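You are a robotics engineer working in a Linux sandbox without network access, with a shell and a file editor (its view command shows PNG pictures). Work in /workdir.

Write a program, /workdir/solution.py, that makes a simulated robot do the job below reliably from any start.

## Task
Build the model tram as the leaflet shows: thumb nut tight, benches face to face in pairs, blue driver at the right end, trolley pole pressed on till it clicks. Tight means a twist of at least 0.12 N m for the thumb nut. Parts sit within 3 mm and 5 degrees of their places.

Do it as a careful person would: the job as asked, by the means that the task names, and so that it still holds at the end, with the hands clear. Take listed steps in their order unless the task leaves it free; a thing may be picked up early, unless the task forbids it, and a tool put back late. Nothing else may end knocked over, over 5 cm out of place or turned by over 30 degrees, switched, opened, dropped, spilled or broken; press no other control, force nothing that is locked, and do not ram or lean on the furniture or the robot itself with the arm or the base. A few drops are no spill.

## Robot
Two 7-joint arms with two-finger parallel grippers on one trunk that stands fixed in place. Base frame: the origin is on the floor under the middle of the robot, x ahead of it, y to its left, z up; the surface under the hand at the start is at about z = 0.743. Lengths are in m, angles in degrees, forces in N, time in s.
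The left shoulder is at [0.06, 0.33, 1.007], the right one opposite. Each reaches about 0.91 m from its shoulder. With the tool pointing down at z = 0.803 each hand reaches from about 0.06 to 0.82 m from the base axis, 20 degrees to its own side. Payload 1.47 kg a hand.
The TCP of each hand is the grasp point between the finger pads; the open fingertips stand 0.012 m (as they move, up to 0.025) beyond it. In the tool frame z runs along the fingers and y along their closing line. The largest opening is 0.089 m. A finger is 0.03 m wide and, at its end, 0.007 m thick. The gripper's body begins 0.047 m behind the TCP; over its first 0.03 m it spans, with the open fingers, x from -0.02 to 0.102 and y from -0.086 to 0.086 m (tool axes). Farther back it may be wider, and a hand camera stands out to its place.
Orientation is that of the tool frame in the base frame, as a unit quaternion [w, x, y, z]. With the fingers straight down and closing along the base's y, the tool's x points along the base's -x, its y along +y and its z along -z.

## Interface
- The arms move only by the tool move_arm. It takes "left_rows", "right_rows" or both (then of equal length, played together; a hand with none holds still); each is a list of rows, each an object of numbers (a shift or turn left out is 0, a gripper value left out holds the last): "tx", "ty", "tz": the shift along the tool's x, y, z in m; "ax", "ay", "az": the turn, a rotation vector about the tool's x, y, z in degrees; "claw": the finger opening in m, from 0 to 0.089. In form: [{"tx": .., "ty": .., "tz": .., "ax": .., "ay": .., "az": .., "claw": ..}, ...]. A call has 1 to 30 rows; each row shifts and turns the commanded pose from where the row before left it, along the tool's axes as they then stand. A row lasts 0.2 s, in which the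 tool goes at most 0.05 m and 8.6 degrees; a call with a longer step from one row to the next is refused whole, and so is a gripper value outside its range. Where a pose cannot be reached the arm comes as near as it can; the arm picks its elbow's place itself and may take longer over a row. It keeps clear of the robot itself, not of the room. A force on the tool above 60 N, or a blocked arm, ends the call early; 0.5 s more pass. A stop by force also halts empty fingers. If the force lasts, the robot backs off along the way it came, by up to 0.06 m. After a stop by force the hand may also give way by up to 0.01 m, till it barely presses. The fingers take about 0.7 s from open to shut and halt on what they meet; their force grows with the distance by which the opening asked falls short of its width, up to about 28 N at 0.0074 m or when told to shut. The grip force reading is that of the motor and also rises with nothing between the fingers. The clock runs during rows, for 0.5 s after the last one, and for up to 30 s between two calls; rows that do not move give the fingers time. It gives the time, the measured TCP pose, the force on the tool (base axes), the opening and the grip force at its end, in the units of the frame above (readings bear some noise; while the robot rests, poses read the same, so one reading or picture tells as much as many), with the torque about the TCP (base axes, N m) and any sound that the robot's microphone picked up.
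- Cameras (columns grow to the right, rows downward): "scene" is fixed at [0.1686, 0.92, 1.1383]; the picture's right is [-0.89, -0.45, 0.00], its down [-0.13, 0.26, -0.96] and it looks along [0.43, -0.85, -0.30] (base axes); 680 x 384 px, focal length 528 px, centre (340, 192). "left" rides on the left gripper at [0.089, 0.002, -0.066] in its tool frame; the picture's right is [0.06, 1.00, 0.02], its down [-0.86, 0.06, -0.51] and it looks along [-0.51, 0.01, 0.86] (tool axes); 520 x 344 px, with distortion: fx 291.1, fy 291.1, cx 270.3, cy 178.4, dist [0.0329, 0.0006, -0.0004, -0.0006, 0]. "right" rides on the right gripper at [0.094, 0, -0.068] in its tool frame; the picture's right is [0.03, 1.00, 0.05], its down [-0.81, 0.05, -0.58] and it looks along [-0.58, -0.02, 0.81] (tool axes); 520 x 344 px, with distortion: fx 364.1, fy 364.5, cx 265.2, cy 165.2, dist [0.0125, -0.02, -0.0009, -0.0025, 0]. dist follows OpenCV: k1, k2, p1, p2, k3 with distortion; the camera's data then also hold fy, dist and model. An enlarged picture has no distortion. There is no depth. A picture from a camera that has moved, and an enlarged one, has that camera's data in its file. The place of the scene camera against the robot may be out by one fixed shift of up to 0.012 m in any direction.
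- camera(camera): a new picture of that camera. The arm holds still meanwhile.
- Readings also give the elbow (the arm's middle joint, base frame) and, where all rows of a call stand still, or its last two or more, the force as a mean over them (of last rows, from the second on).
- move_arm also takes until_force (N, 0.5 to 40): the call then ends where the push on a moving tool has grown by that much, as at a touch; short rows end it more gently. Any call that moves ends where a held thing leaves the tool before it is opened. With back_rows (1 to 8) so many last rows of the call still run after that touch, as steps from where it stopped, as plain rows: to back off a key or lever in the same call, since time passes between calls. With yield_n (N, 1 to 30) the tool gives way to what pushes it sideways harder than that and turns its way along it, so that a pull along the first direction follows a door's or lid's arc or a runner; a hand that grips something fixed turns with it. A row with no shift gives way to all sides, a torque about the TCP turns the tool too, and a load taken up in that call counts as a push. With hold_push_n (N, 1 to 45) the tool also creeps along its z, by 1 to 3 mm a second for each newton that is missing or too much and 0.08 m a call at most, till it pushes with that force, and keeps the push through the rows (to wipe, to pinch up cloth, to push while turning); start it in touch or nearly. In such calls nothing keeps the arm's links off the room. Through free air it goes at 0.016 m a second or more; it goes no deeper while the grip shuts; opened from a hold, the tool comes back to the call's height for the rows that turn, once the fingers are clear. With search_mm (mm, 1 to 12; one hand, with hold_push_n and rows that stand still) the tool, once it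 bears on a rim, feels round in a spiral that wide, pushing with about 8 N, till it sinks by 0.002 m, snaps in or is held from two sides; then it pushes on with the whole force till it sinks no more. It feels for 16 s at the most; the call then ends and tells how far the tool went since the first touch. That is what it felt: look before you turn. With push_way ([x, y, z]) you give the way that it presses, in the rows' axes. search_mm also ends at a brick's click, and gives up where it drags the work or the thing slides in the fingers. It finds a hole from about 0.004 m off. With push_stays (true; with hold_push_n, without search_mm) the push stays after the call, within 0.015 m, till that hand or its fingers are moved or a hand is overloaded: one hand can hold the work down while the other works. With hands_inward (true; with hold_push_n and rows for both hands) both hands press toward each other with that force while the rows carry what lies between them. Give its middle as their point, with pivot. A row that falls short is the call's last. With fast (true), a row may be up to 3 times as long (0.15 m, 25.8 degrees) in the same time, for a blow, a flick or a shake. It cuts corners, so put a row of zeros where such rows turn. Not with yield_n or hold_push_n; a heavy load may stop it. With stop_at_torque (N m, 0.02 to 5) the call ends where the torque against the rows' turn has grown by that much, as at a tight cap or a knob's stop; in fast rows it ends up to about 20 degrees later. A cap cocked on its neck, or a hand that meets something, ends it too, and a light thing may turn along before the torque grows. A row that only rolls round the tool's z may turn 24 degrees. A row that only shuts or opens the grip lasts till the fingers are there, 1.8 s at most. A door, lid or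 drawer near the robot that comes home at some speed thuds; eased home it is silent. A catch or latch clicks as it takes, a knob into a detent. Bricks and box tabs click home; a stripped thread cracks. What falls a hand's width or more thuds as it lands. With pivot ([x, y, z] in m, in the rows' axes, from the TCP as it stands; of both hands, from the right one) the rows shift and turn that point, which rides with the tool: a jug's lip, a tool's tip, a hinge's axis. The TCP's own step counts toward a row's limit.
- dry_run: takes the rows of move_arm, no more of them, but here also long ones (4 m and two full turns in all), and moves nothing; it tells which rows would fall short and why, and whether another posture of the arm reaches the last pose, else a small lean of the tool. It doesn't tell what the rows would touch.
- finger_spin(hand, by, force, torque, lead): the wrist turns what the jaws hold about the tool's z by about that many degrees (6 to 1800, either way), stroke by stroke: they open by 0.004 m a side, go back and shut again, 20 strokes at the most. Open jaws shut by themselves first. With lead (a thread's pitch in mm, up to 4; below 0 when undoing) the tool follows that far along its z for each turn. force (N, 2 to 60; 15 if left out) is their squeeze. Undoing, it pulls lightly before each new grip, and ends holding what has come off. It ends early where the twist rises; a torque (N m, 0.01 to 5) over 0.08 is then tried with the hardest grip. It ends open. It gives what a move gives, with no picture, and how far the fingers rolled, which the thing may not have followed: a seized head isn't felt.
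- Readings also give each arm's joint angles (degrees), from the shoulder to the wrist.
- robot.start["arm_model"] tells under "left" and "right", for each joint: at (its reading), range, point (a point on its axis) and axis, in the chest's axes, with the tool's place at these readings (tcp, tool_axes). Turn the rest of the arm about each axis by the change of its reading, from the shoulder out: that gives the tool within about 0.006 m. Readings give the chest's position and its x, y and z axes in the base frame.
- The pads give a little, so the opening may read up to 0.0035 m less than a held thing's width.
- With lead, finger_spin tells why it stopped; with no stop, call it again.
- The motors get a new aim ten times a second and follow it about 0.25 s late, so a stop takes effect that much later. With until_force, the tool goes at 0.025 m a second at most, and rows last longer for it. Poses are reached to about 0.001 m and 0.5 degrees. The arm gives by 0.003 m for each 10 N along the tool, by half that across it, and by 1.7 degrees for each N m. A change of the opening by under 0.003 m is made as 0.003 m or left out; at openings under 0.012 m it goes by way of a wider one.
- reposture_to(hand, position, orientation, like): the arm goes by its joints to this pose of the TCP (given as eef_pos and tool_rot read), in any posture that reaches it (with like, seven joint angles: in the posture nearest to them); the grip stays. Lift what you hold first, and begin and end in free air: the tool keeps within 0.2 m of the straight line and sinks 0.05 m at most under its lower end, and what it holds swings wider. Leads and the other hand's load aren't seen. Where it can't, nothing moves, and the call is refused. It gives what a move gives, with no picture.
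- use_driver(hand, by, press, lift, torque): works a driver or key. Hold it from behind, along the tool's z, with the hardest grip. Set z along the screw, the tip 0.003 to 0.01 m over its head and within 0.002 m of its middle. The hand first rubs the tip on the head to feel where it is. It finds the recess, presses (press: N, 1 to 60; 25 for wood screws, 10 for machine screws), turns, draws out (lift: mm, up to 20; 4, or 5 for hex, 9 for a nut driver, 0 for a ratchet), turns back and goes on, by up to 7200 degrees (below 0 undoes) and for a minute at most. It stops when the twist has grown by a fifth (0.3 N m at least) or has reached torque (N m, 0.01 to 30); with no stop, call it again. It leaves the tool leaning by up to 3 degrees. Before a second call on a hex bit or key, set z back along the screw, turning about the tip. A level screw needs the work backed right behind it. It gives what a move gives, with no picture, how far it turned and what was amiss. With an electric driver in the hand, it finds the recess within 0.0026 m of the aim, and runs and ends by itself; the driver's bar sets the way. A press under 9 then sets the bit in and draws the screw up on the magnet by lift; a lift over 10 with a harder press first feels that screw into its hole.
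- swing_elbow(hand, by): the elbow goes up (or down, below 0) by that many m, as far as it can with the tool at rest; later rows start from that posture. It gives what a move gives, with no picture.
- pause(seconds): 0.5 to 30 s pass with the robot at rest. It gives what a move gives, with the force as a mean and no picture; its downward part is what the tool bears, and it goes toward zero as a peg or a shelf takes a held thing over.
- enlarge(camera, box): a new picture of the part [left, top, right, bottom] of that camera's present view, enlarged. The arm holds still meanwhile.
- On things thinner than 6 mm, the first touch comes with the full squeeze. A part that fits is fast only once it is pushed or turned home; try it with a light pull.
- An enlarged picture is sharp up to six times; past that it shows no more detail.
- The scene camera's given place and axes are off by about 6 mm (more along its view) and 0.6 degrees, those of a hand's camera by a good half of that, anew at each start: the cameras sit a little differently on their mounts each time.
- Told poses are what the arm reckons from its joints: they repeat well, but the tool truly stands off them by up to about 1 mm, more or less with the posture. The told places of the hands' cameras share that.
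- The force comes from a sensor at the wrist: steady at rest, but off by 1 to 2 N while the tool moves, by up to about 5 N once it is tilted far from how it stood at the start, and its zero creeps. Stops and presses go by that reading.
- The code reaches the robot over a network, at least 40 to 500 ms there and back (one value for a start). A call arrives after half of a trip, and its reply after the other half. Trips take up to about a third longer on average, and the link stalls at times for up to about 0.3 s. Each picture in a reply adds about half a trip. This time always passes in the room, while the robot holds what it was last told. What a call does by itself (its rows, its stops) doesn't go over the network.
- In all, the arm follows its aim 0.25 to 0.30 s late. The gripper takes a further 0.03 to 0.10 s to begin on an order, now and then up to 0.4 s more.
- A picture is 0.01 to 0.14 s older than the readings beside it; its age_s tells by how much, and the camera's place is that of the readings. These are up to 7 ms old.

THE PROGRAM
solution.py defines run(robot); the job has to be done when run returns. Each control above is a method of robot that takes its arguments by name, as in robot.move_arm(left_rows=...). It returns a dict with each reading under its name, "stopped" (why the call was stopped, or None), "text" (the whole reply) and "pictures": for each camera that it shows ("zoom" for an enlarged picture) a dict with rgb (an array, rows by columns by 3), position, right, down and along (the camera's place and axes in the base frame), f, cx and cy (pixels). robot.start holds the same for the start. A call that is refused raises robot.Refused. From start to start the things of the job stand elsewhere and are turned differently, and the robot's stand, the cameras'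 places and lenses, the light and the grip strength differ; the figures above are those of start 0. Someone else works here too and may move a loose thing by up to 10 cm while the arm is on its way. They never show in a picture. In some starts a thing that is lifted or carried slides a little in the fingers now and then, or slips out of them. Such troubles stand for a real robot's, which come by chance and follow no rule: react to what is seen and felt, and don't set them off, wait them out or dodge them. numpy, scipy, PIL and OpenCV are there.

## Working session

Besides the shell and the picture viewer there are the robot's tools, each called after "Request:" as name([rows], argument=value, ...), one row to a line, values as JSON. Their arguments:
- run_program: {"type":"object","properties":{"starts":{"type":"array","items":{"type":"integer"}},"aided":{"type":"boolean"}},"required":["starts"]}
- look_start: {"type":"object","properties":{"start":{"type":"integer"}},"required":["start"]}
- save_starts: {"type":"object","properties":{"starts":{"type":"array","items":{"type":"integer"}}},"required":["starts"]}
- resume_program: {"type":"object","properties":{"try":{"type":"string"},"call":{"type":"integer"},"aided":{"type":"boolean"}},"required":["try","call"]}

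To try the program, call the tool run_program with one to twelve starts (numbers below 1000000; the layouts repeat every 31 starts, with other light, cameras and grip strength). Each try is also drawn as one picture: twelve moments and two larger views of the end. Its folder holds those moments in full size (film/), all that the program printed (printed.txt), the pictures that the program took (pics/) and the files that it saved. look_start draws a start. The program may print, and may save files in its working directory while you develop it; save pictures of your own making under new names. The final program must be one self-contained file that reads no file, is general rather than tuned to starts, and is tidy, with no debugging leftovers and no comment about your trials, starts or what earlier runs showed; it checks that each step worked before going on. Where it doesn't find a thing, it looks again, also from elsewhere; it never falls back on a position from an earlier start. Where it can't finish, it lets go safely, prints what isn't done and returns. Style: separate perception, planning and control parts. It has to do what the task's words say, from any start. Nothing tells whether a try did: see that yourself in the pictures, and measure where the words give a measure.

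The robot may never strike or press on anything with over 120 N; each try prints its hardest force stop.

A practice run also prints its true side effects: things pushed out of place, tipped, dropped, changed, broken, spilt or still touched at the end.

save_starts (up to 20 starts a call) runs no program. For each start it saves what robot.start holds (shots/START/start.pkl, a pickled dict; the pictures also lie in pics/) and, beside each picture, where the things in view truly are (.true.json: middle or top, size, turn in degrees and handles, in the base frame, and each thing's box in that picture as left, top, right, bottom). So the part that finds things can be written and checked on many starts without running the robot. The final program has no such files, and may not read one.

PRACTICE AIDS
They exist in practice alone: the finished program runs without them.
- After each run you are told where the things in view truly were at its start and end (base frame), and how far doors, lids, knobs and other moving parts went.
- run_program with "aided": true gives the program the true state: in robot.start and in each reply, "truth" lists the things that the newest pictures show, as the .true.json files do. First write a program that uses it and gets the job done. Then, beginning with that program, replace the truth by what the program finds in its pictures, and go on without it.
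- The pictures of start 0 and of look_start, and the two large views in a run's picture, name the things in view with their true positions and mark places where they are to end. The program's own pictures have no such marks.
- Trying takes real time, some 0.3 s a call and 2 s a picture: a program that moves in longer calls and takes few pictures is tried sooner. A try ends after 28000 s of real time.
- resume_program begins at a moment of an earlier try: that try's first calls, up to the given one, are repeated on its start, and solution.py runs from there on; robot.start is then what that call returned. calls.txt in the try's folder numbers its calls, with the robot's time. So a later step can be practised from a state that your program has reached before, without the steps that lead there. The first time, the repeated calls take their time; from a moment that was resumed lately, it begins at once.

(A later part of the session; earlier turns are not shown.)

```bash
cd /workdir && cat src/h_eyes.py src/j_job.py
```

```text
# ======================================================================================
# Control: looking at things
# ======================================================================================

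class Eyes:
    """Carries the hand cameras to where they are needed and keeps the world up to date."""
    STATIONS = ((60, 90, 15), (290, -90, 22), (500, -90, 5))
    MORE_STATIONS = ((560, -60, 0), (400, 60, 25), (170, -60, 25), (0, 45, 15))
    CALIBRATION_VIEWS = ((115, 25), (70, -12), (20, 30), (-20, -12), (-70, 30), (-115, -5))

    def __init__(self, rig, world):
        self.rig, self.world, self.table = rig, world, world.table

    def _tour(self, side, stations):
        """Takes an arm to high places over its half of the table, and yields it at each."""
        arm, outward = self.rig.use(side), SIDES[side]
        arm.set_opening(WIDEST)
        for y, yaw, tilt in stations:
            with contextlib.suppress(Setback):
                self.rig.reach_any(arm, (viewpoint(arm.mount, np.array([620, outward * (y - inward), self.table.level]),
                                                   490, attitude(outward * yaw, tilt, 17), 0) for inward in (0, 60, 120)))
                yield arm

    def _look_at(self, arm, target, distance, yaw, tilt):
        self.rig.reach_any(arm, viewpoints(self.world.terrain(), arm, target, distance, yaw, tilt))

    def get_bearings(self):
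        """Finds the table's outline and height, and calibrates both cameras on the tram's floor."""
        self.table.shots, views, sightings = [], {side: [] for side in SIDES}, []
        for side in SIDES:
            self.rig.arms[side].correction = np.eye(4)
            for arm in self._tour(side, self.STATIONS):
                evidence = Evidence(arm.picture(), [])
                views[side].append(evidence.view)
                self.table.add(evidence)
                sightings += [Sighting(evidence, body, AT_ANY_LEVEL) for blob in evidence.blobs()
                              for _, body in guesses(evidence, blob, ['floor'], [self.table.level], False)[:1]]
        floor = max(sightings, key=lambda sighting: sighting.score * sighting.shown, default=None)
        if not floor or not floor.is_sound:
            raise Setback("the tram's floor was not seen")
        self.table.outline()
        levels = [self._calibrate(self.rig.use(side), floor.body) for side in reversed(SIDES)]
        for side, arm in self.rig.arms.items():
            for view in views[side]:
                view.pose = view.pose @ arm.correction
        self.table.level = np.mean(levels)
        self.table.outline()

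    def _calibrate(self, arm, floor):
        """Corrects an arm's camera from views all around the floor, and returns the height that it lies at."""
        fits = []
        for roll, tilt in self.CALIBRATION_VIEWS:
            yaw = heading(floor.middle - shoulder(arm.side)) + SIDES[arm.side] * roll
            self._look_at(arm, floor.middle, 230 + 4 * max(0, 10 - tilt), yaw, tilt)
            view = arm.picture(floor.hull)
            rough = Fit(floor, [view], freedom=AT_ANY_LEVEL, reach=14)
            fits.append(Fit(rough.body, [view], freedom=ANY_POSE, reach=2))
            floor = rough.body if fits[-1].quality > 0.6 else floor
        fits = [fit for fit in fits if fit.quality > 0.6]
        if len(fits) < 5:
            raise Setback(f'the {arm.side} camera could not be calibrated')
        arm.correction, pose = calibrate(fits)
        return pose[2, 3]

    def survey(self, wanted=None):
        """Looks over the whole table; for a wanted kind, more thoroughly and only till one is found."""
        for stations in (self.STATIONS, self.MORE_STATIONS) if wanted else (self.STATIONS,):
            for side in SIDES:
                for arm in self._tour(side, stations):
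                    self.scan(arm, wanted)
                    if self.world.of_kind(wanted):
                        return

    def search_near(self, kind, point):
        """Looks around a point, from several sides, till all loose parts of a kind are accounted for."""
        arm = self.rig.nearest(point)
        arm.set_opening(WIDEST)
        for around in (60, -60, 0):
            yaw = heading(point - shoulder(arm.side)) + around
            self._look_at(arm, np.r_[point[:2], self.table.level], 360, yaw, 15)
            self.scan(arm, kind)
            if len(self.world.of_kind(kind)) >= self.world.left_to_build(kind):
                return

    def scan(self, arm, toppled=None):
        """Takes in all that a camera sees from where it is; one kind of part may lie on any face."""
        world, level = self.world, self.table.level
        wide = Evidence(arm.picture(), world.known())
        world.loose = [body for body in world.loose if not wide.denies(body)]
        kinds = [kind for kind in COUNTS if world.left_to_build(kind)]
        wide.explain(world.known())
        for blob in wide.blobs():
            spot = wide.view.on_level(blob.mean(0), level)
            if not wide.is_worth_a_look(blob, spot) or self.table.edge_gap(spot) < 0:
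                continue
            corners = wide.view.on_level([blob.min(0) - 10, blob.max(0) + 10], level)
            sightings = recognise(Evidence(arm.picture(corners), world.known()), kinds, level, toppled)
            for sighting in sightings:
                world.note(sighting.body)
            wide.explain(world.known())
            if wide.covered[blob[:, 1], blob[:, 0]].mean() < 0.2:
                world.note(stray(wide.view, blob, level))

    def examine(self, body):
        """Looks closer where needed: at the side that a mark is on, or at how a lying thing leans."""
        if body.examined:
            return
        if body.kind in MARKS:
            self._read_mark(body)
        if body.pose[2, 2] < 0.99 and body.kind != 'wheelset':
            arm, views = self.rig.nearest(body.middle), []
            for around in (70, -70):
                self._look_at(arm, body.middle, 220, heading(body.middle - shoulder(arm.side)) + around, 10)
                views.append(arm.picture(body.surroundings(6)))
            body.pose = self._fit_or_forget(body, views, ANY_POSE / 4, 6)
        body.examined = True

    def _fit_or_forget(self, body, views, freedom, reach):
        fit = Fit(body, views, self.world.known(body), freedom, reach)
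        paints, _ = Evidence(views[-1], self.world.known(body)).rate(fit.body)
        if fit.quality + paints < 1.15:
            self.world.loose.remove(body)
            raise Lost(f'the {body.kind} is not where it was', body.kind, body.middle)
        return fit.pose

    def _read_mark(self, body):
        arm = self.rig.nearest(body.middle)
        arm.set_opening(WIDEST)
        outward = heading(body.middle - shoulder(arm.side))
        for face in sorted(ENDS, key=lambda face: abs(abs(wrap(heading(face * body.pose[:3, 1]) - outward)) - 110)):
            self._look_at(arm, apply(body.pose, face * body.shape.high * Y), 240, heading(face * body.pose[:3, 1]), 0)
            view, others = arm.picture(body.surroundings(6)), self.world.known(body)
            body.pose = self._fit_or_forget(body, [view], RESTING, 5)
            front, back = sorted((body.pose, body.pose @ ABOUT_FACE[body.kind]), key=lambda p: apply(inv(p), view.eye)[1])
            strength = mark_strength(view, body.at(front), others)
            if strength is not None:
                body.pose = Fit(body.at(front if strength > 0.3 else back), [view], others, RESTING, 2).pose
                return
        raise Setback(f'the front of the {body.kind} cannot be seen')

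    def locate(self, arm, body):
        """Finds the exact pose of a loose body in front of the hand."""
        body.pose = self._fit_or_forget(body, [arm.picture(body.surroundings(10))], RESTING, 7)

    def check_load(self, arm, views):
        """Finds how the held part sits in the fingers; it may have slid."""
        held, others, axes = arm.carried, self.world.known(), arm.pose[:3, :3]
        steady = Fit(held, views, others, IN_FINGERS, 2, axes)
        slid = Fit(held, views, others, SLIDING, 10, axes)
        best = slid if slid.quality > steady.quality + 0.08 else steady
        if best.quality < 0.35:
            raise Setback(f'the {held.kind} does not sit right in the fingers')
        arm.load.pose = inv(arm.pose) @ best.pose

    def line_up(self, arm, seat, first):
        """Finds, in the same pictures, the held part and the part that it goes on."""
        base, held = self.world.model[seat.base], arm.carried
        views = [arm.picture()]
        if held.shape.radius < 50:
            views.append(arm.picture(np.vstack([held.hull, held.at(self.world.place_of(seat)).surroundings(8)])))
        self.check_load(arm, views)
        fit = Fit(base, views, [*self.world.known(base), arm.carried], *((RESTING, 6) if first else (UNMOVED, 1.5)))
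        if fit.quality > 0.45:
            self.world.move_model(base, fit.pose)
        elif first:
            raise Setback('the model is not where it was')

    def check_seated(self, arm, seat):
        """Makes sure that a part which was let go sits in its place."""
        world, part, base = self.world, self.world.model[seat.name], self.world.model[seat.base]
        views = [arm.picture(part.surroundings(20))]
        below = Fit(base, views, world.known(base), SEATED, 3)
        if below.quality > 0.5 and below.count > 80:
            world.move_model(base, below.pose)
        fit = Fit(part, views, world.known(part), LET_GO, 4)
        if fit.quality < 0.45 or not sits_at(fit.body, part.pose):
            del world.model[seat.name]
            raise Lost(f'the {seat.name} does not sit in its place', seat.kind, part.middle)
        part.pose = shift(*fit.pose[:2, 3], part.pose[2, 3]) @ turn(Z * (heading(fit.pose[:, 1]) - 90))


# ======================================================================================
# The job
# ======================================================================================

class GiveUp(Exception):
    """A step keeps failing."""


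class Job:
    """Takes the leaflet's steps in their order, trying each again after a setback."""
    ROUGH_TABLE_LEVEL = 743.0

    def __init__(self, robot):
        self.robot, self.world = robot, World(Table(self.ROUGH_TABLE_LEVEL))
        self.rig = Rig(robot, self.world)
        self.eyes = Eyes(self.rig, self.world)
        self.hands = Hands(self.rig, self.eyes, self.world)
        self.failed = []

    def build(self):
        self.persist(self.look_around)
        self.persist(self.set_up_plinth)
        for seat in SEATS:
            self.persist(functools.partial(self.advance, seat))

    def persist(self, step):
        """Repeats a step till it tells that it is done."""
        self.failed = []
        for _ in range(16):
            try:
                if step():
                    return
            except (Setback, self.robot.Refused) as setback:
                print('Setback:', setback)
                self.recover(setback)
        raise GiveUp('a step keeps failing')

    def recover(self, setback):
        for arm in self.rig.arms.values():
            if arm.load:
                raise GiveUp('holding')
        if isinstance(setback, Lost):
            self.eyes.search_near(setback.kind, setback.point)

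    def look_around(self):
        self.eyes.get_bearings()
        self.eyes.survey()
        return True

    def find(self, kind):
        """The loose parts of a kind."""
        if not self.world.of_kind(kind):
            self.eyes.survey(kind)
        if not self.world.of_kind(kind):
            raise GiveUp(f'no {kind} can be found')
        for body in self.world.of_kind(kind):
            self.eyes.examine(body)
        return self.world.of_kind(kind)

    def set_up_plinth(self):
        """One move toward having the plinth where both arms can build on it."""
        world, plinth = self.world, self.find('plinth')[0]
        places, costs = work_places(world, plinth)
        place = places[[costs.argmin()]]
        world.reserved = [Body('stray', place[0], Shape([block(300, 150, (0, 5), 'wood')]))]
        if costs.argmin() == 0:
            world.loose.remove(plinth)
            world.model['plinth'] = plinth
            return True
        blocker = next((body for body in world.loose if body is not plinth and in_the_way(body, place)[0]), None)
        if blocker:
            self.move_aside(blocker)
        else:
            self.carry_out(self.untried(Planner(world, plinth).moves(plinth, place, np.zeros(1))))
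        return False

    def move_aside(self, body, kept_free=()):
        self.eyes.examine(body)
        planner = Planner(self.world, body, kept_free=kept_free)
        self.carry_out(self.untried(planner.moves(body, *planner.spots(body, [body.pose[2, :3]]))))

    def advance(self, seat):
        """One move toward having a part in its seat."""
        bodies = self.find(seat.kind)
        plans = [self.untried(Planner(self.world, body).plans(body, seat)) for body in bodies]
        if any(plans):
            self.carry_out(min(filter(None, plans), key=lambda plan: plan.cost), seat)
            return seat.name in self.world.model
        for body in bodies:
            neighbours = [other for other in self.world.loose if other is not body and other.kind not in FIXTURES]
            for other in sorted(neighbours, key=lambda other: norm(other.middle - body.middle))[:5]:
                if self.untried(Planner(self.world, body, other).plans(body, seat)):
                    self.move_aside(other, [Body('stray', shift(*body.middle), Shape([rod(320, 1, 'wood')]))])
                    return False
        raise GiveUp(f'no {seat.kind} can be reached')

    def untried(self, plans):
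        """The first of some plans whose grip has not failed twice."""
        def failures(plan):
            return sum(side == plan.side and norm(gap(tool, plan.body.pose @ plan.grip)) < 12 for side, tool in self.failed)

        return next((plan for plan in plans if failures(plan) < 2), None)

    def carry_out(self, plan, seat=None):
        if not plan:
            raise GiveUp('there is no way to make room')
        self.failed.append((plan.side, plan.body.pose @ plan.grip))
        arm = self.hands.take(plan)
        if plan.onward:
            arm, plan = self.hands.hand_over(arm, plan), plan.onward
        if plan.to_seat:
            self.hands.build_in(arm, seat, plan.goal)
        else:
            self.hands.set_down(arm, plan.goal)
        self.failed.pop()

    def finish(self):
        for arm in self.rig.arms.values():
            with contextlib.suppress(Setback, self.robot.Refused):
                self.rig.park(arm)
        missing = [seat.name for seat in SEATS if seat.name not in self.world.model]
        print('Not done: ' + ', '.join(missing) if missing else 'The tram is built.')


def run(robot):
    job = Job(robot)
    try:
        job.build()
    except GiveUp as reason:
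        print('Giving up:', reason)
    job.finish()
```

```bash
cd /workdir && cat src/c_fit.py src/e_reach.py
```

```text
# ======================================================================================
# Perception: fitting known shapes to the edges in pictures
# ======================================================================================

def tint(rgb):
    """Two colour ratios that shading leaves alone and a colour cast only shifts."""
    r, g, b = np.moveaxis(np.log(np.asarray(rgb, np.float32) + 10), -1, 0)
    return np.stack([r - g, (r + g) / 2 - b], -1)


def lightness(rgb):
    return np.log(np.asarray(rgb, np.float32).mean(-1) + 10)


TINTS, LIGHTNESSES = tint(list(COLOURS.values())), lightness(list(COLOURS.values()))

# How far a fit may shift a body along and turn it about three axes.
ANY_POSE = np.array([20, 20, 20, 30, 30, 30.0])
AT_ANY_LEVEL = np.array([20, 20, 10, 0.01, 0.01, 30])
RESTING = np.array([20, 20, 0.4, 0.01, 0.01, 30])
LYING = np.array([20, 20, 1, 4, 4, 30.0])
SEATED = np.array([1, 1, 0.4, 0.01, 0.01, 1])
LET_GO = np.array([2, 2, 0.7, 2, 2, 4])
UNMOVED = np.array([0.4, 0.4, 0.3, 0.01, 0.01, 0.15])
IN_FINGERS = np.array([1.5, 0.5, 0.6, 0.3, 1, 0.4])
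SLIDING = np.array([10, 0.5, 10, 0.5, 15, 0.5])


def table_colour(image):
    """The colour of the greenest wide area in a picture."""
    smooth = cv2.blur(image, (9, 9))
    r, g, b = np.moveaxis(np.log(smooth + 4), -1, 0)
    greenness = np.minimum(g - r, g - b)
    return np.median(smooth[greenness > np.percentile(greenness, 95) - 0.08], 0)


class View:
    """A picture without distortion, its camera's pose, the fingers in it, and the table's colour."""

    def __init__(self, picture, pose, fingers=(), green=None):
        self.rgb, self.pose, self.fingers = picture['rgb'], pose, list(fingers)
        self.f, self.centre = picture['f'], np.array([picture['cx'], picture['cy']]) - 0.5
        self.size = np.array(self.rgb.shape[1::-1])
        self.soft = cv2.GaussianBlur(self.rgb.astype(np.float32), (0, 0), 0.7)
        self.green = table_colour(self.soft) if green is None else green

    @property
    def eye(self):
        return self.pose[:3, 3]

    def project(self, points):
        local = apply(inv(self.pose), points)
        return local[..., :2] / np.maximum(local[..., 2:], 1) * self.f + self.centre

    def rays(self, pixels):
        flat = (np.asarray(pixels) - self.centre) / self.f
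        return unit(np.concatenate([flat, np.ones_like(flat[..., :1])], -1) @ self.pose[:3, :3].T)

    def on_level(self, pixels, z):
        rays = self.rays(pixels)
        return self.eye + rays * (z - self.eye[2]) / np.minimum(rays[..., 2:], -1e-3)

    def shows(self, pixels, margin=0):
        return ((pixels >= margin) & (pixels <= self.size - 1 - margin)).all(-1)

    def sample(self, pixels, image=None):
        pixels = np.asarray(pixels, np.float32)
        return cv2.remap(self.soft if image is None else image, pixels[..., 0], pixels[..., 1],
                         cv2.INTER_LINEAR, borderMode=cv2.BORDER_REPLICATE)

    def pixel_size(self, point):
        return (point - self.eye) @ self.pose[:3, 2] / self.f


class Trace:
    """Points on a body's visible edges, and the picture's edges found across each of them."""

    def __init__(self, view, body, others, reach, count=500):
        self.view, self.pixel = view, max(view.pixel_size(body.middle), 0.02)
        self._pick_points(body, count)
        self._keep_visible(body, others)
        self.reach = int(np.clip(reach / self.pixel, 4, 70))
        if len(self.points):
            self._find_edges()

    def _keep(self, good):
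        for name in ('points', 'pixels', 'across', 'source'):
            setattr(self, name, getattr(self, name)[good])

    def _pick_points(self, body, count):
        view, shape = self.view, body.shape
        edges = shape.outline(apply(inv(body.pose), view.eye))
        ends = view.project(apply(body.pose, shape.vertices[edges]))
        length = np.minimum(norm(ends[:, 1] - ends[:, 0]), 1500)
        total = np.cumsum(length)
        marks = np.arange(1, total[-1], np.clip(total[-1] / (3 * count), 2, 12))
        edge = np.searchsorted(total, marks)
        share = (1 - (total[edge] - marks) / length[edge])[:, None]
        self.source = np.c_[edges[edge], share]
        self.points = shape.vertices[edges[edge, 0]] * (1 - share) + shape.vertices[edges[edge, 1]] * share
        self.pixels = view.project(apply(body.pose, self.points))
        self.across = unit(ends[edge, 1] - ends[edge, 0])[:, ::-1] * (1, -1)
        self._keep(view.shows(self.pixels, 3))

    def _keep_visible(self, body, others):
        view, count = self.view, len(self.points)
        aside = self.across * np.clip(0.25 / self.pixel, 1, 2.5)
        rays = view.rays(np.vstack([self.pixels - aside, self.pixels + aside]))
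        depth, normal, paint, owner = (a.reshape(2, count, *a.shape[1:])
                                       for a in cast([body, *others, *view.fingers], view.eye, rays))
        behind = depth - norm(apply(body.pose, self.points) - view.eye)
        slack = 1.2 + 2 * self.pixel
        seen = ((np.abs(behind) < slack) & (owner == 0)).any(0) & ((behind > -slack) | (owner == 0)).all(0)
        seen &= behind.max(0) > -slack / 2
        painted = paint[0] != paint[1]
        good = seen & (painted | ((normal[0] * normal[1]).sum(1) < 0.8) | (np.ptp(depth, axis=0) > 4))
        self.contrast = (TINTS[paint[1]] - TINTS[paint[0]])[good]
        self.weight = np.where(painted, 1.0, 0.5)[good]
        self._keep(good)

    def _find_edges(self):
        steps = np.arange(-self.reach - 2, self.reach + 3)
        line = self.pixels[:, None] + steps[:, None] * self.across[:, None]
        along = (self.across[:, ::-1] * (1, -1))[:, None]
        colour = np.mean([self.view.sample(line + k * along) for k in (-2, -1, 0, 1, 2)], 0)
        rise = norm(colour[:, 2:] - colour[:, :-2])
        before, here, after = rise[:, :-2], rise[:, 1:-1], rise[:, 2:]
        hue, light = tint(colour), lightness(colour)
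        miss = norm(hue[:, 4:] - hue[:, :-4] - 0.85 * self.contrast[:, None])
        leeway = 0.2 + 0.35 * norm(self.contrast)[:, None] + 0.4 * np.abs(light[:, 4:] - light[:, :-4])
        agrees = np.exp(-0.5 * (miss / leeway) ** 2)
        clear = (here / (3 + 0.06 * colour[:, 2:-2].mean(2))) ** 2
        score = clear / (1 + clear) * (0.1 + 0.9 * agrees) * ((here > before) & (here >= after))
        place = steps[2:-2] + np.clip((after - before) / np.maximum(4 * here - 2 * before - 2 * after, 1e-6), -.5, .5)
        best = np.argsort(-score, 1)[:, :6]
        self.score, self.offset = np.take_along_axis(score, best, 1), np.take_along_axis(place, best, 1)

    def travel(self, pose):
        """How many pixels each point has moved across its edge with the body at a pose."""
        return ((self.view.project(apply(pose, self.points)) - self.pixels) * self.across).sum(1)

    def slopes(self, pose, about):
        """Each point's travel for a unit step of the body, in each of its six freedoms."""
        points = apply(pose, self.points)
        local = apply(inv(self.view.pose), points)
        pull = np.c_[self.across, -(self.across * local[:, :2]).sum(1) / local[:, 2]] * (self.view.f / local[:, 2:])
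        pull = pull @ self.view.pose[:3, :3].T
        return np.c_[pull, np.radians(np.cross(points - about, pull))]

    def match(self, pose, blur):
        """For each point, the way to the edges near it and how much they count."""
        way = self.offset - self.travel(pose)[:, None]
        near = self.score * np.exp(-0.5 * (way / blur) ** 2)
        total = near.sum(1)
        sharp = near ** 2
        return (sharp * way).sum(1) / (sharp.sum(1) + 1e-12), self.weight * total / (total + 0.25)

    def support(self, pose):
        way = self.offset - self.travel(pose)[:, None]
        blur = max(1.2, 0.25 / self.pixel)
        return (np.minimum(1, self.score * 1.6) * np.exp(-0.5 * (way / blur) ** 2)).max(1)


class Fit:
    """A body's pose as fitted to views; quality is the share of its edges that were found."""

    def __init__(self, body, views, others=(), freedom=RESTING, reach=4.0, axes=np.eye(3)):
        self.body, self.views, self.others = body.at(body.pose), views, others
        self.start, self.axes = body.pose, np.kron(np.eye(2), axes)
        self.freedom = np.asarray(freedom, float)
        self.stiffness = self.axes @ np.diag(self.freedom ** -2) @ self.axes.T
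        self.quality, self.count, self.knowledge = 0.0, 0, self.stiffness
        while self._trace(reach):
            if reach > 1.0:
                self._sweep(reach)
            self._settle(reach)
            if reach <= 1.0:
                self._judge()
                break
            reach = max(1.0, reach / 3)

    @property
    def pose(self):
        return self.body.pose

    def _trace(self, reach):
        traces = [Trace(view, self.body, self.others, 1.3 * reach) for view in self.views]
        self.traces = [t for t in traces if len(t.points) >= 12]
        return bool(self.traces)

    def _sweep(self, reach):
        """Tries many small steps at once and takes the one that lays most edges on edges."""
        limit = np.minimum(2 * self.freedom, np.repeat([reach, min(15, np.degrees(reach / self.body.shape.radius))], 3))
        slopes = [t.slopes(self.pose, self.body.middle) @ self.axes for t in self.traces]
        draws = np.random.default_rng(0).uniform(-1, 1, (1200, 6)) * limit
        draws[0] = 0
        best = np.zeros(6)
        for scale in (1, 0.3):
            steps = np.clip(best + draws * scale, -limit, limit)
            total = np.zeros(len(steps))
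            for t, slope in zip(self.traces, slopes):
                some = np.arange(0, len(slope), 1 + len(slope) // 300)
                blur = max(1.0, 0.2 * scale * reach / t.pixel)
                grid = np.arange(-t.reach - 1, t.reach + 2)
                field = (t.score[some, :, None] * np.exp(-0.5 * ((t.offset[some, :, None] - grid) / blur) ** 2)).max(1)
                field[:, [0, -1]] = 0
                cell = np.clip(np.rint(slope[some] @ steps.T).astype(int) + t.reach + 1, 0, len(grid) - 1)
                total += t.weight[some] @ np.take_along_axis(field, cell, 1) / t.weight[some].sum()
            best = steps[np.argmax(total - 0.004 * ((steps / limit) ** 2).sum(1))]
        self.body.pose = nudge(self.pose, self.axes @ best, self.body.middle)

    def _settle(self, reach):
        for share in (0.3, 0.25, 0.2, 0.15, 0.15, 0.12, 0.12, 0.12):
            middle = self.body.middle
            matrix = self.stiffness.copy()
            pull = -self.stiffness @ gap(self.pose, self.start, self.body.shape.middle)
            for t in self.traces:
                way, weight = t.match(self.pose, max(1.0, share * min(reach, 3) / t.pixel, 0.2 / t.pixel))
                slope = t.slopes(self.pose, middle)
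                weight = weight * min(1, 60 / len(way)) / max(0.7, 0.12 / t.pixel) ** 2
                matrix += slope.T @ (slope * weight[:, None])
                pull += slope.T @ (way * weight)
            self.body.pose = nudge(self.pose, np.linalg.solve(matrix, pull), middle)
            self.knowledge = matrix

    def _judge(self):
        found = sum(t.weight @ t.support(self.pose) for t in self.traces)
        self.quality = found / sum(t.weight.sum() for t in self.traces)
        self.count = sum(len(t.points) for t in self.traces)


def calibrate(fits):
    """The correction to a camera's told place, and the true pose of the flat thing that it saw in fits."""
    middle = fits[0].body.shape.middle
    rough = shift(*fits[0].pose[:3, 3]) @ turn(Z * heading(fits[0].pose[:3, 0]))
    arm_error = np.diag(np.repeat([0.3, 0.08], 3) ** 2)
    weights = [np.linalg.inv(np.linalg.cholesky(np.linalg.inv(fit.knowledge) + arm_error)) for fit in fits]

    def unpack(p):
        return shift(*p[:3]) @ turn(p[3:6]), nudge(rough, np.r_[p[6:9], 0, 0, p[9]])

    def misses(p):
        correction, pose = unpack(p)
        seeming = [fit.views[0].pose @ inv(correction) @ inv(fit.views[0].pose) @ pose for fit in fits]
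        return np.concatenate([p[:3] / 4, p[3:6] / 0.6,
                               *[w @ gap(s, fit.pose, middle) for w, s, fit in zip(weights, seeming, fits)]])

    plain = least_squares(misses, np.zeros(10)).x
    return unpack(least_squares(misses, plain, loss='soft_l1', f_scale=2).x)


# ======================================================================================
# Planning: what an arm reaches, and ways that keep the hand off things
# ======================================================================================

SIDES = {'left': 1, 'right': -1}
WIDEST = 88.5
DOWN = np.diag([1.0, -1.0, -1.0, 1.0])


def shoulder(side):
    return np.array([60.0, 330.0 * SIDES[side], 1007.0])


class Posture:
    """How an arm with its elbow up stands for each of an array of tool poses."""
    UPPER, FORE, FORE_KINK, OFFSET, HAND = 297.7, 351.2, np.radians(12.75), 76.0, 247.0

    def __init__(self, poses, side):
        along = poses[..., :3, 2]
        flange = poses[..., :3, 3] - self.HAND * along - shoulder(side)
        outward = unit(np.cross(along, np.cross(Z, flange)))
        for _ in range(6):
            wrist = flange - self.OFFSET * outward
            length = np.clip(norm(wrist), 100, self.UPPER + self.FORE - 0.01)[..., None]
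            dip = np.arccos((length ** 2 + self.FORE ** 2 - self.UPPER ** 2) / (2 * length * self.FORE))
            way, hinge = unit(wrist), unit(np.cross(Z, wrist))
            self.forearm = way * np.cos(dip + self.FORE_KINK) + np.cross(hinge, way) * np.sin(dip + self.FORE_KINK)
            axis = np.cross(self.forearm, along)
            sense = np.where(dot(axis, hinge) < -0.1, -1.0, 1.0)
            outward = unit(outward + 1.5 * unit(np.cross(along, axis * sense)))
        self.wrist, self.stretch = wrist + shoulder(side), norm(wrist)
        self.bend = (sense * np.degrees(np.arccos(np.clip(dot(self.forearm, along), -1, 1))))[..., 0]
        self.roll = np.degrees(np.arctan2(dot(poses[..., :3, 1], outward), dot(poses[..., :3, 0], outward)))[..., 0]

    @property
    def strain(self):
        """Zero in comfort, growing toward the arm's limits, and infinite past them."""
        def past(value, easy, limit):
            return np.maximum(0, (value - easy) / (limit - easy))

        shares = np.array([past(self.stretch, 615, 647), past(self.stretch, 260, 170),
                           past(np.abs(self.roll), 125, 165), past(self.bend, 125, 160)])
        return np.where(shares.max(0) < 1, 3 * (shares ** 2).sum(0) + 3 * np.minimum(1, past(self.bend, 22, 5)), np.inf)


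def tip_length(opening):
    """How far the fingertips stand beyond the TCP."""
    return np.sqrt(54.7 ** 2 - (opening / 2 - 9.4) ** 2) - 29.7


def fingers_at(tool, opening):
    return [Body('finger', tool @ turn((0, 0, angle)) @ shift(0, opening / 2, tip_length(opening)))
            for angle in (0, 180)]


def lean_and_yaw(pose, side, roll=None):
    """A tool's lean off the vertical, and its yaw counted on from the middle of the wrist's range."""
    lean = swing(-Z, pose[:3, 2])
    posture = Posture(pose, side)
    near = heading(posture.wrist - shoulder(side)) + (posture.roll if roll is None else roll)
    return np.r_[lean[:2], near + wrap(heading((turn(-lean) @ pose)[:3, 0]) - near)]


def sweep(start, goal, side, roll=None):
    """Poses on the straight line between two, turning the way that the wrist allows."""
    first, last = np.r_[start[:3, 3], lean_and_yaw(start, side, roll)], np.r_[goal[:3, 3], lean_and_yaw(goal, side)]
    count = int(max(norm((last - first)[:3]) / 40, norm((last - first)[3:]) / 8)) + 2
    return np.array([shift(*p[:3]) @ turn((*p[3:5], 0)) @ turn(Z * p[5]) @ DOWN
                     for p in np.linspace(first, last, count)])


class Hand:
    """The room that a gripper takes at an opening: as a shape, and as points on fingers, body and wrist."""
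    BODY = [block((-22, 30), 106, (-80, -47), 'white'), block(74, 106, (-150, -80), 'white'),
            block((-57, -31), 32, (-122, -80), 'finger'), block((73, 113), 40, (-102, -62), 'finger'),
            Solid([(x, y, z) for x, z in ((37, -120), (37, -140), (85, -90), (85, -105)) for y in (-9, 9)], 'finger')]
    WRIST = rod(96, (-295, -150), 'white', sides=8)

    def __init__(self, opening):
        pieces = [[solid.moved(finger.pose) for finger in fingers_at(np.eye(4), opening)]
                  for solid in SHAPES['finger'].solids]
        self.shape = Shape([*sum(pieces, []), *self.BODY, self.WRIST])
        self.fingers = np.vstack([solid.skin(4) for solid in sum(pieces[:3], [])])
        self.body = np.vstack([solid.skin(14) for solid in pieces[3] + self.BODY])
        self.wrist = self.WRIST.skin(30)


@functools.cache
def hand_at(opening):
    return Hand(min(opening, WIDEST))


class Terrain:
    """The heights of the things on the table, each spread sideways by a few margins."""
    CELL, CORNER, CELLS = 2.0, np.array([0.0, -1000.0]), np.array([700, 1000])

    def __init__(self, table, bodies):
        self.table = table
        self.top = np.full(self.CELLS[::-1], table.level, np.float32)
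        pieces = [apply(body.pose, solid.points) for body in bodies for solid in body.shape.solids if solid.paint]
        for points in sorted(pieces, key=lambda points: points[:, 2].max()):
            cv2.fillConvexPoly(self.top, cv2.convexHull(self.cells(points)), float(points[:, 2].max()))
        self.spread = {margin: cv2.dilate(self.top, np.ones((margin + 1,) * 2, np.uint8)) for margin in (2, 8, 22)}

    def cells(self, points):
        return np.clip(np.rint((points[..., :2] - self.CORNER) / self.CELL), 0, self.CELLS - 1).astype(np.int32)

    def above(self, points, margin):
        cells = self.cells(points)
        return (points[..., 2] - self.spread[margin][cells[..., 1], cells[..., 0]]).min(-1)

    def free_radius(self, points):
        empty = cv2.distanceTransform((self.top < self.table.level + 1).astype(np.uint8), cv2.DIST_L2, 5)
        cells = self.cells(points)
        return np.minimum(self.CELL * empty[cells[..., 1], cells[..., 0]], self.table.edge_gap(points) - 25)

    def headroom(self, poses, opening, side, margins=(2, 8)):
        """How far tool poses could sink before hand or forearm meet something; far below zero at a wall."""
        hand, posture = hand_at(round(opening)), Posture(poses, side)
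        ring = np.array([(0, 0, -55), *[apply(turn(Z * angle), (55, 0, -35)) for angle in range(0, 360, 45)]])
        arm = np.concatenate([apply_each(poses, hand.wrist),
                              *[(posture.wrist - back * posture.forearm)[..., None, :] + ring for back in (0, 90, 180)]], -2)
        body = apply_each(poses, hand.body)
        room = np.min([self.above(apply_each(poses, hand.fingers), margins[0]),
                       self.above(body, margins[1]) - 5, self.above(arm, 22) - 10], 0)
        return np.where(np.minimum(self.table.wall_gap(body).min(-1), self.table.wall_gap(arm).min(-1) - 25) > -10,
                        room, -1000)

    def route(self, arm, start, goal, opening, load=None):
        """Poses from a start to a goal that rise just enough to pass over things; None if there is no way."""
        poses = sweep(start, goal, arm.side, arm.roll if start is arm.aim else None)
        room = self.headroom(poses, opening, arm.side, (22, 22))
        if load:
            room = np.minimum(room, self.above(apply_each(poses @ load.pose, load.shape.skin), 22))
        if room.min() < -250:
            return None
        needed = maximum_filter1d(poses[:, 2, 3] - room + 14, 3)
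        arch = np.minimum(np.maximum.accumulate(needed), np.maximum.accumulate(needed[::-1])[::-1])
        poses[:, 2, 3] = np.maximum(poses[:, 2, 3], arch)
        posture = Posture(poses, arm.side)
        poses[:, :2, 3] -= unit((posture.wrist - shoulder(arm.side))[:, :2]) * np.maximum(0, posture.stretch - 644)[:, None]
        return [poses[0], *poses, poses[-1], goal]
```

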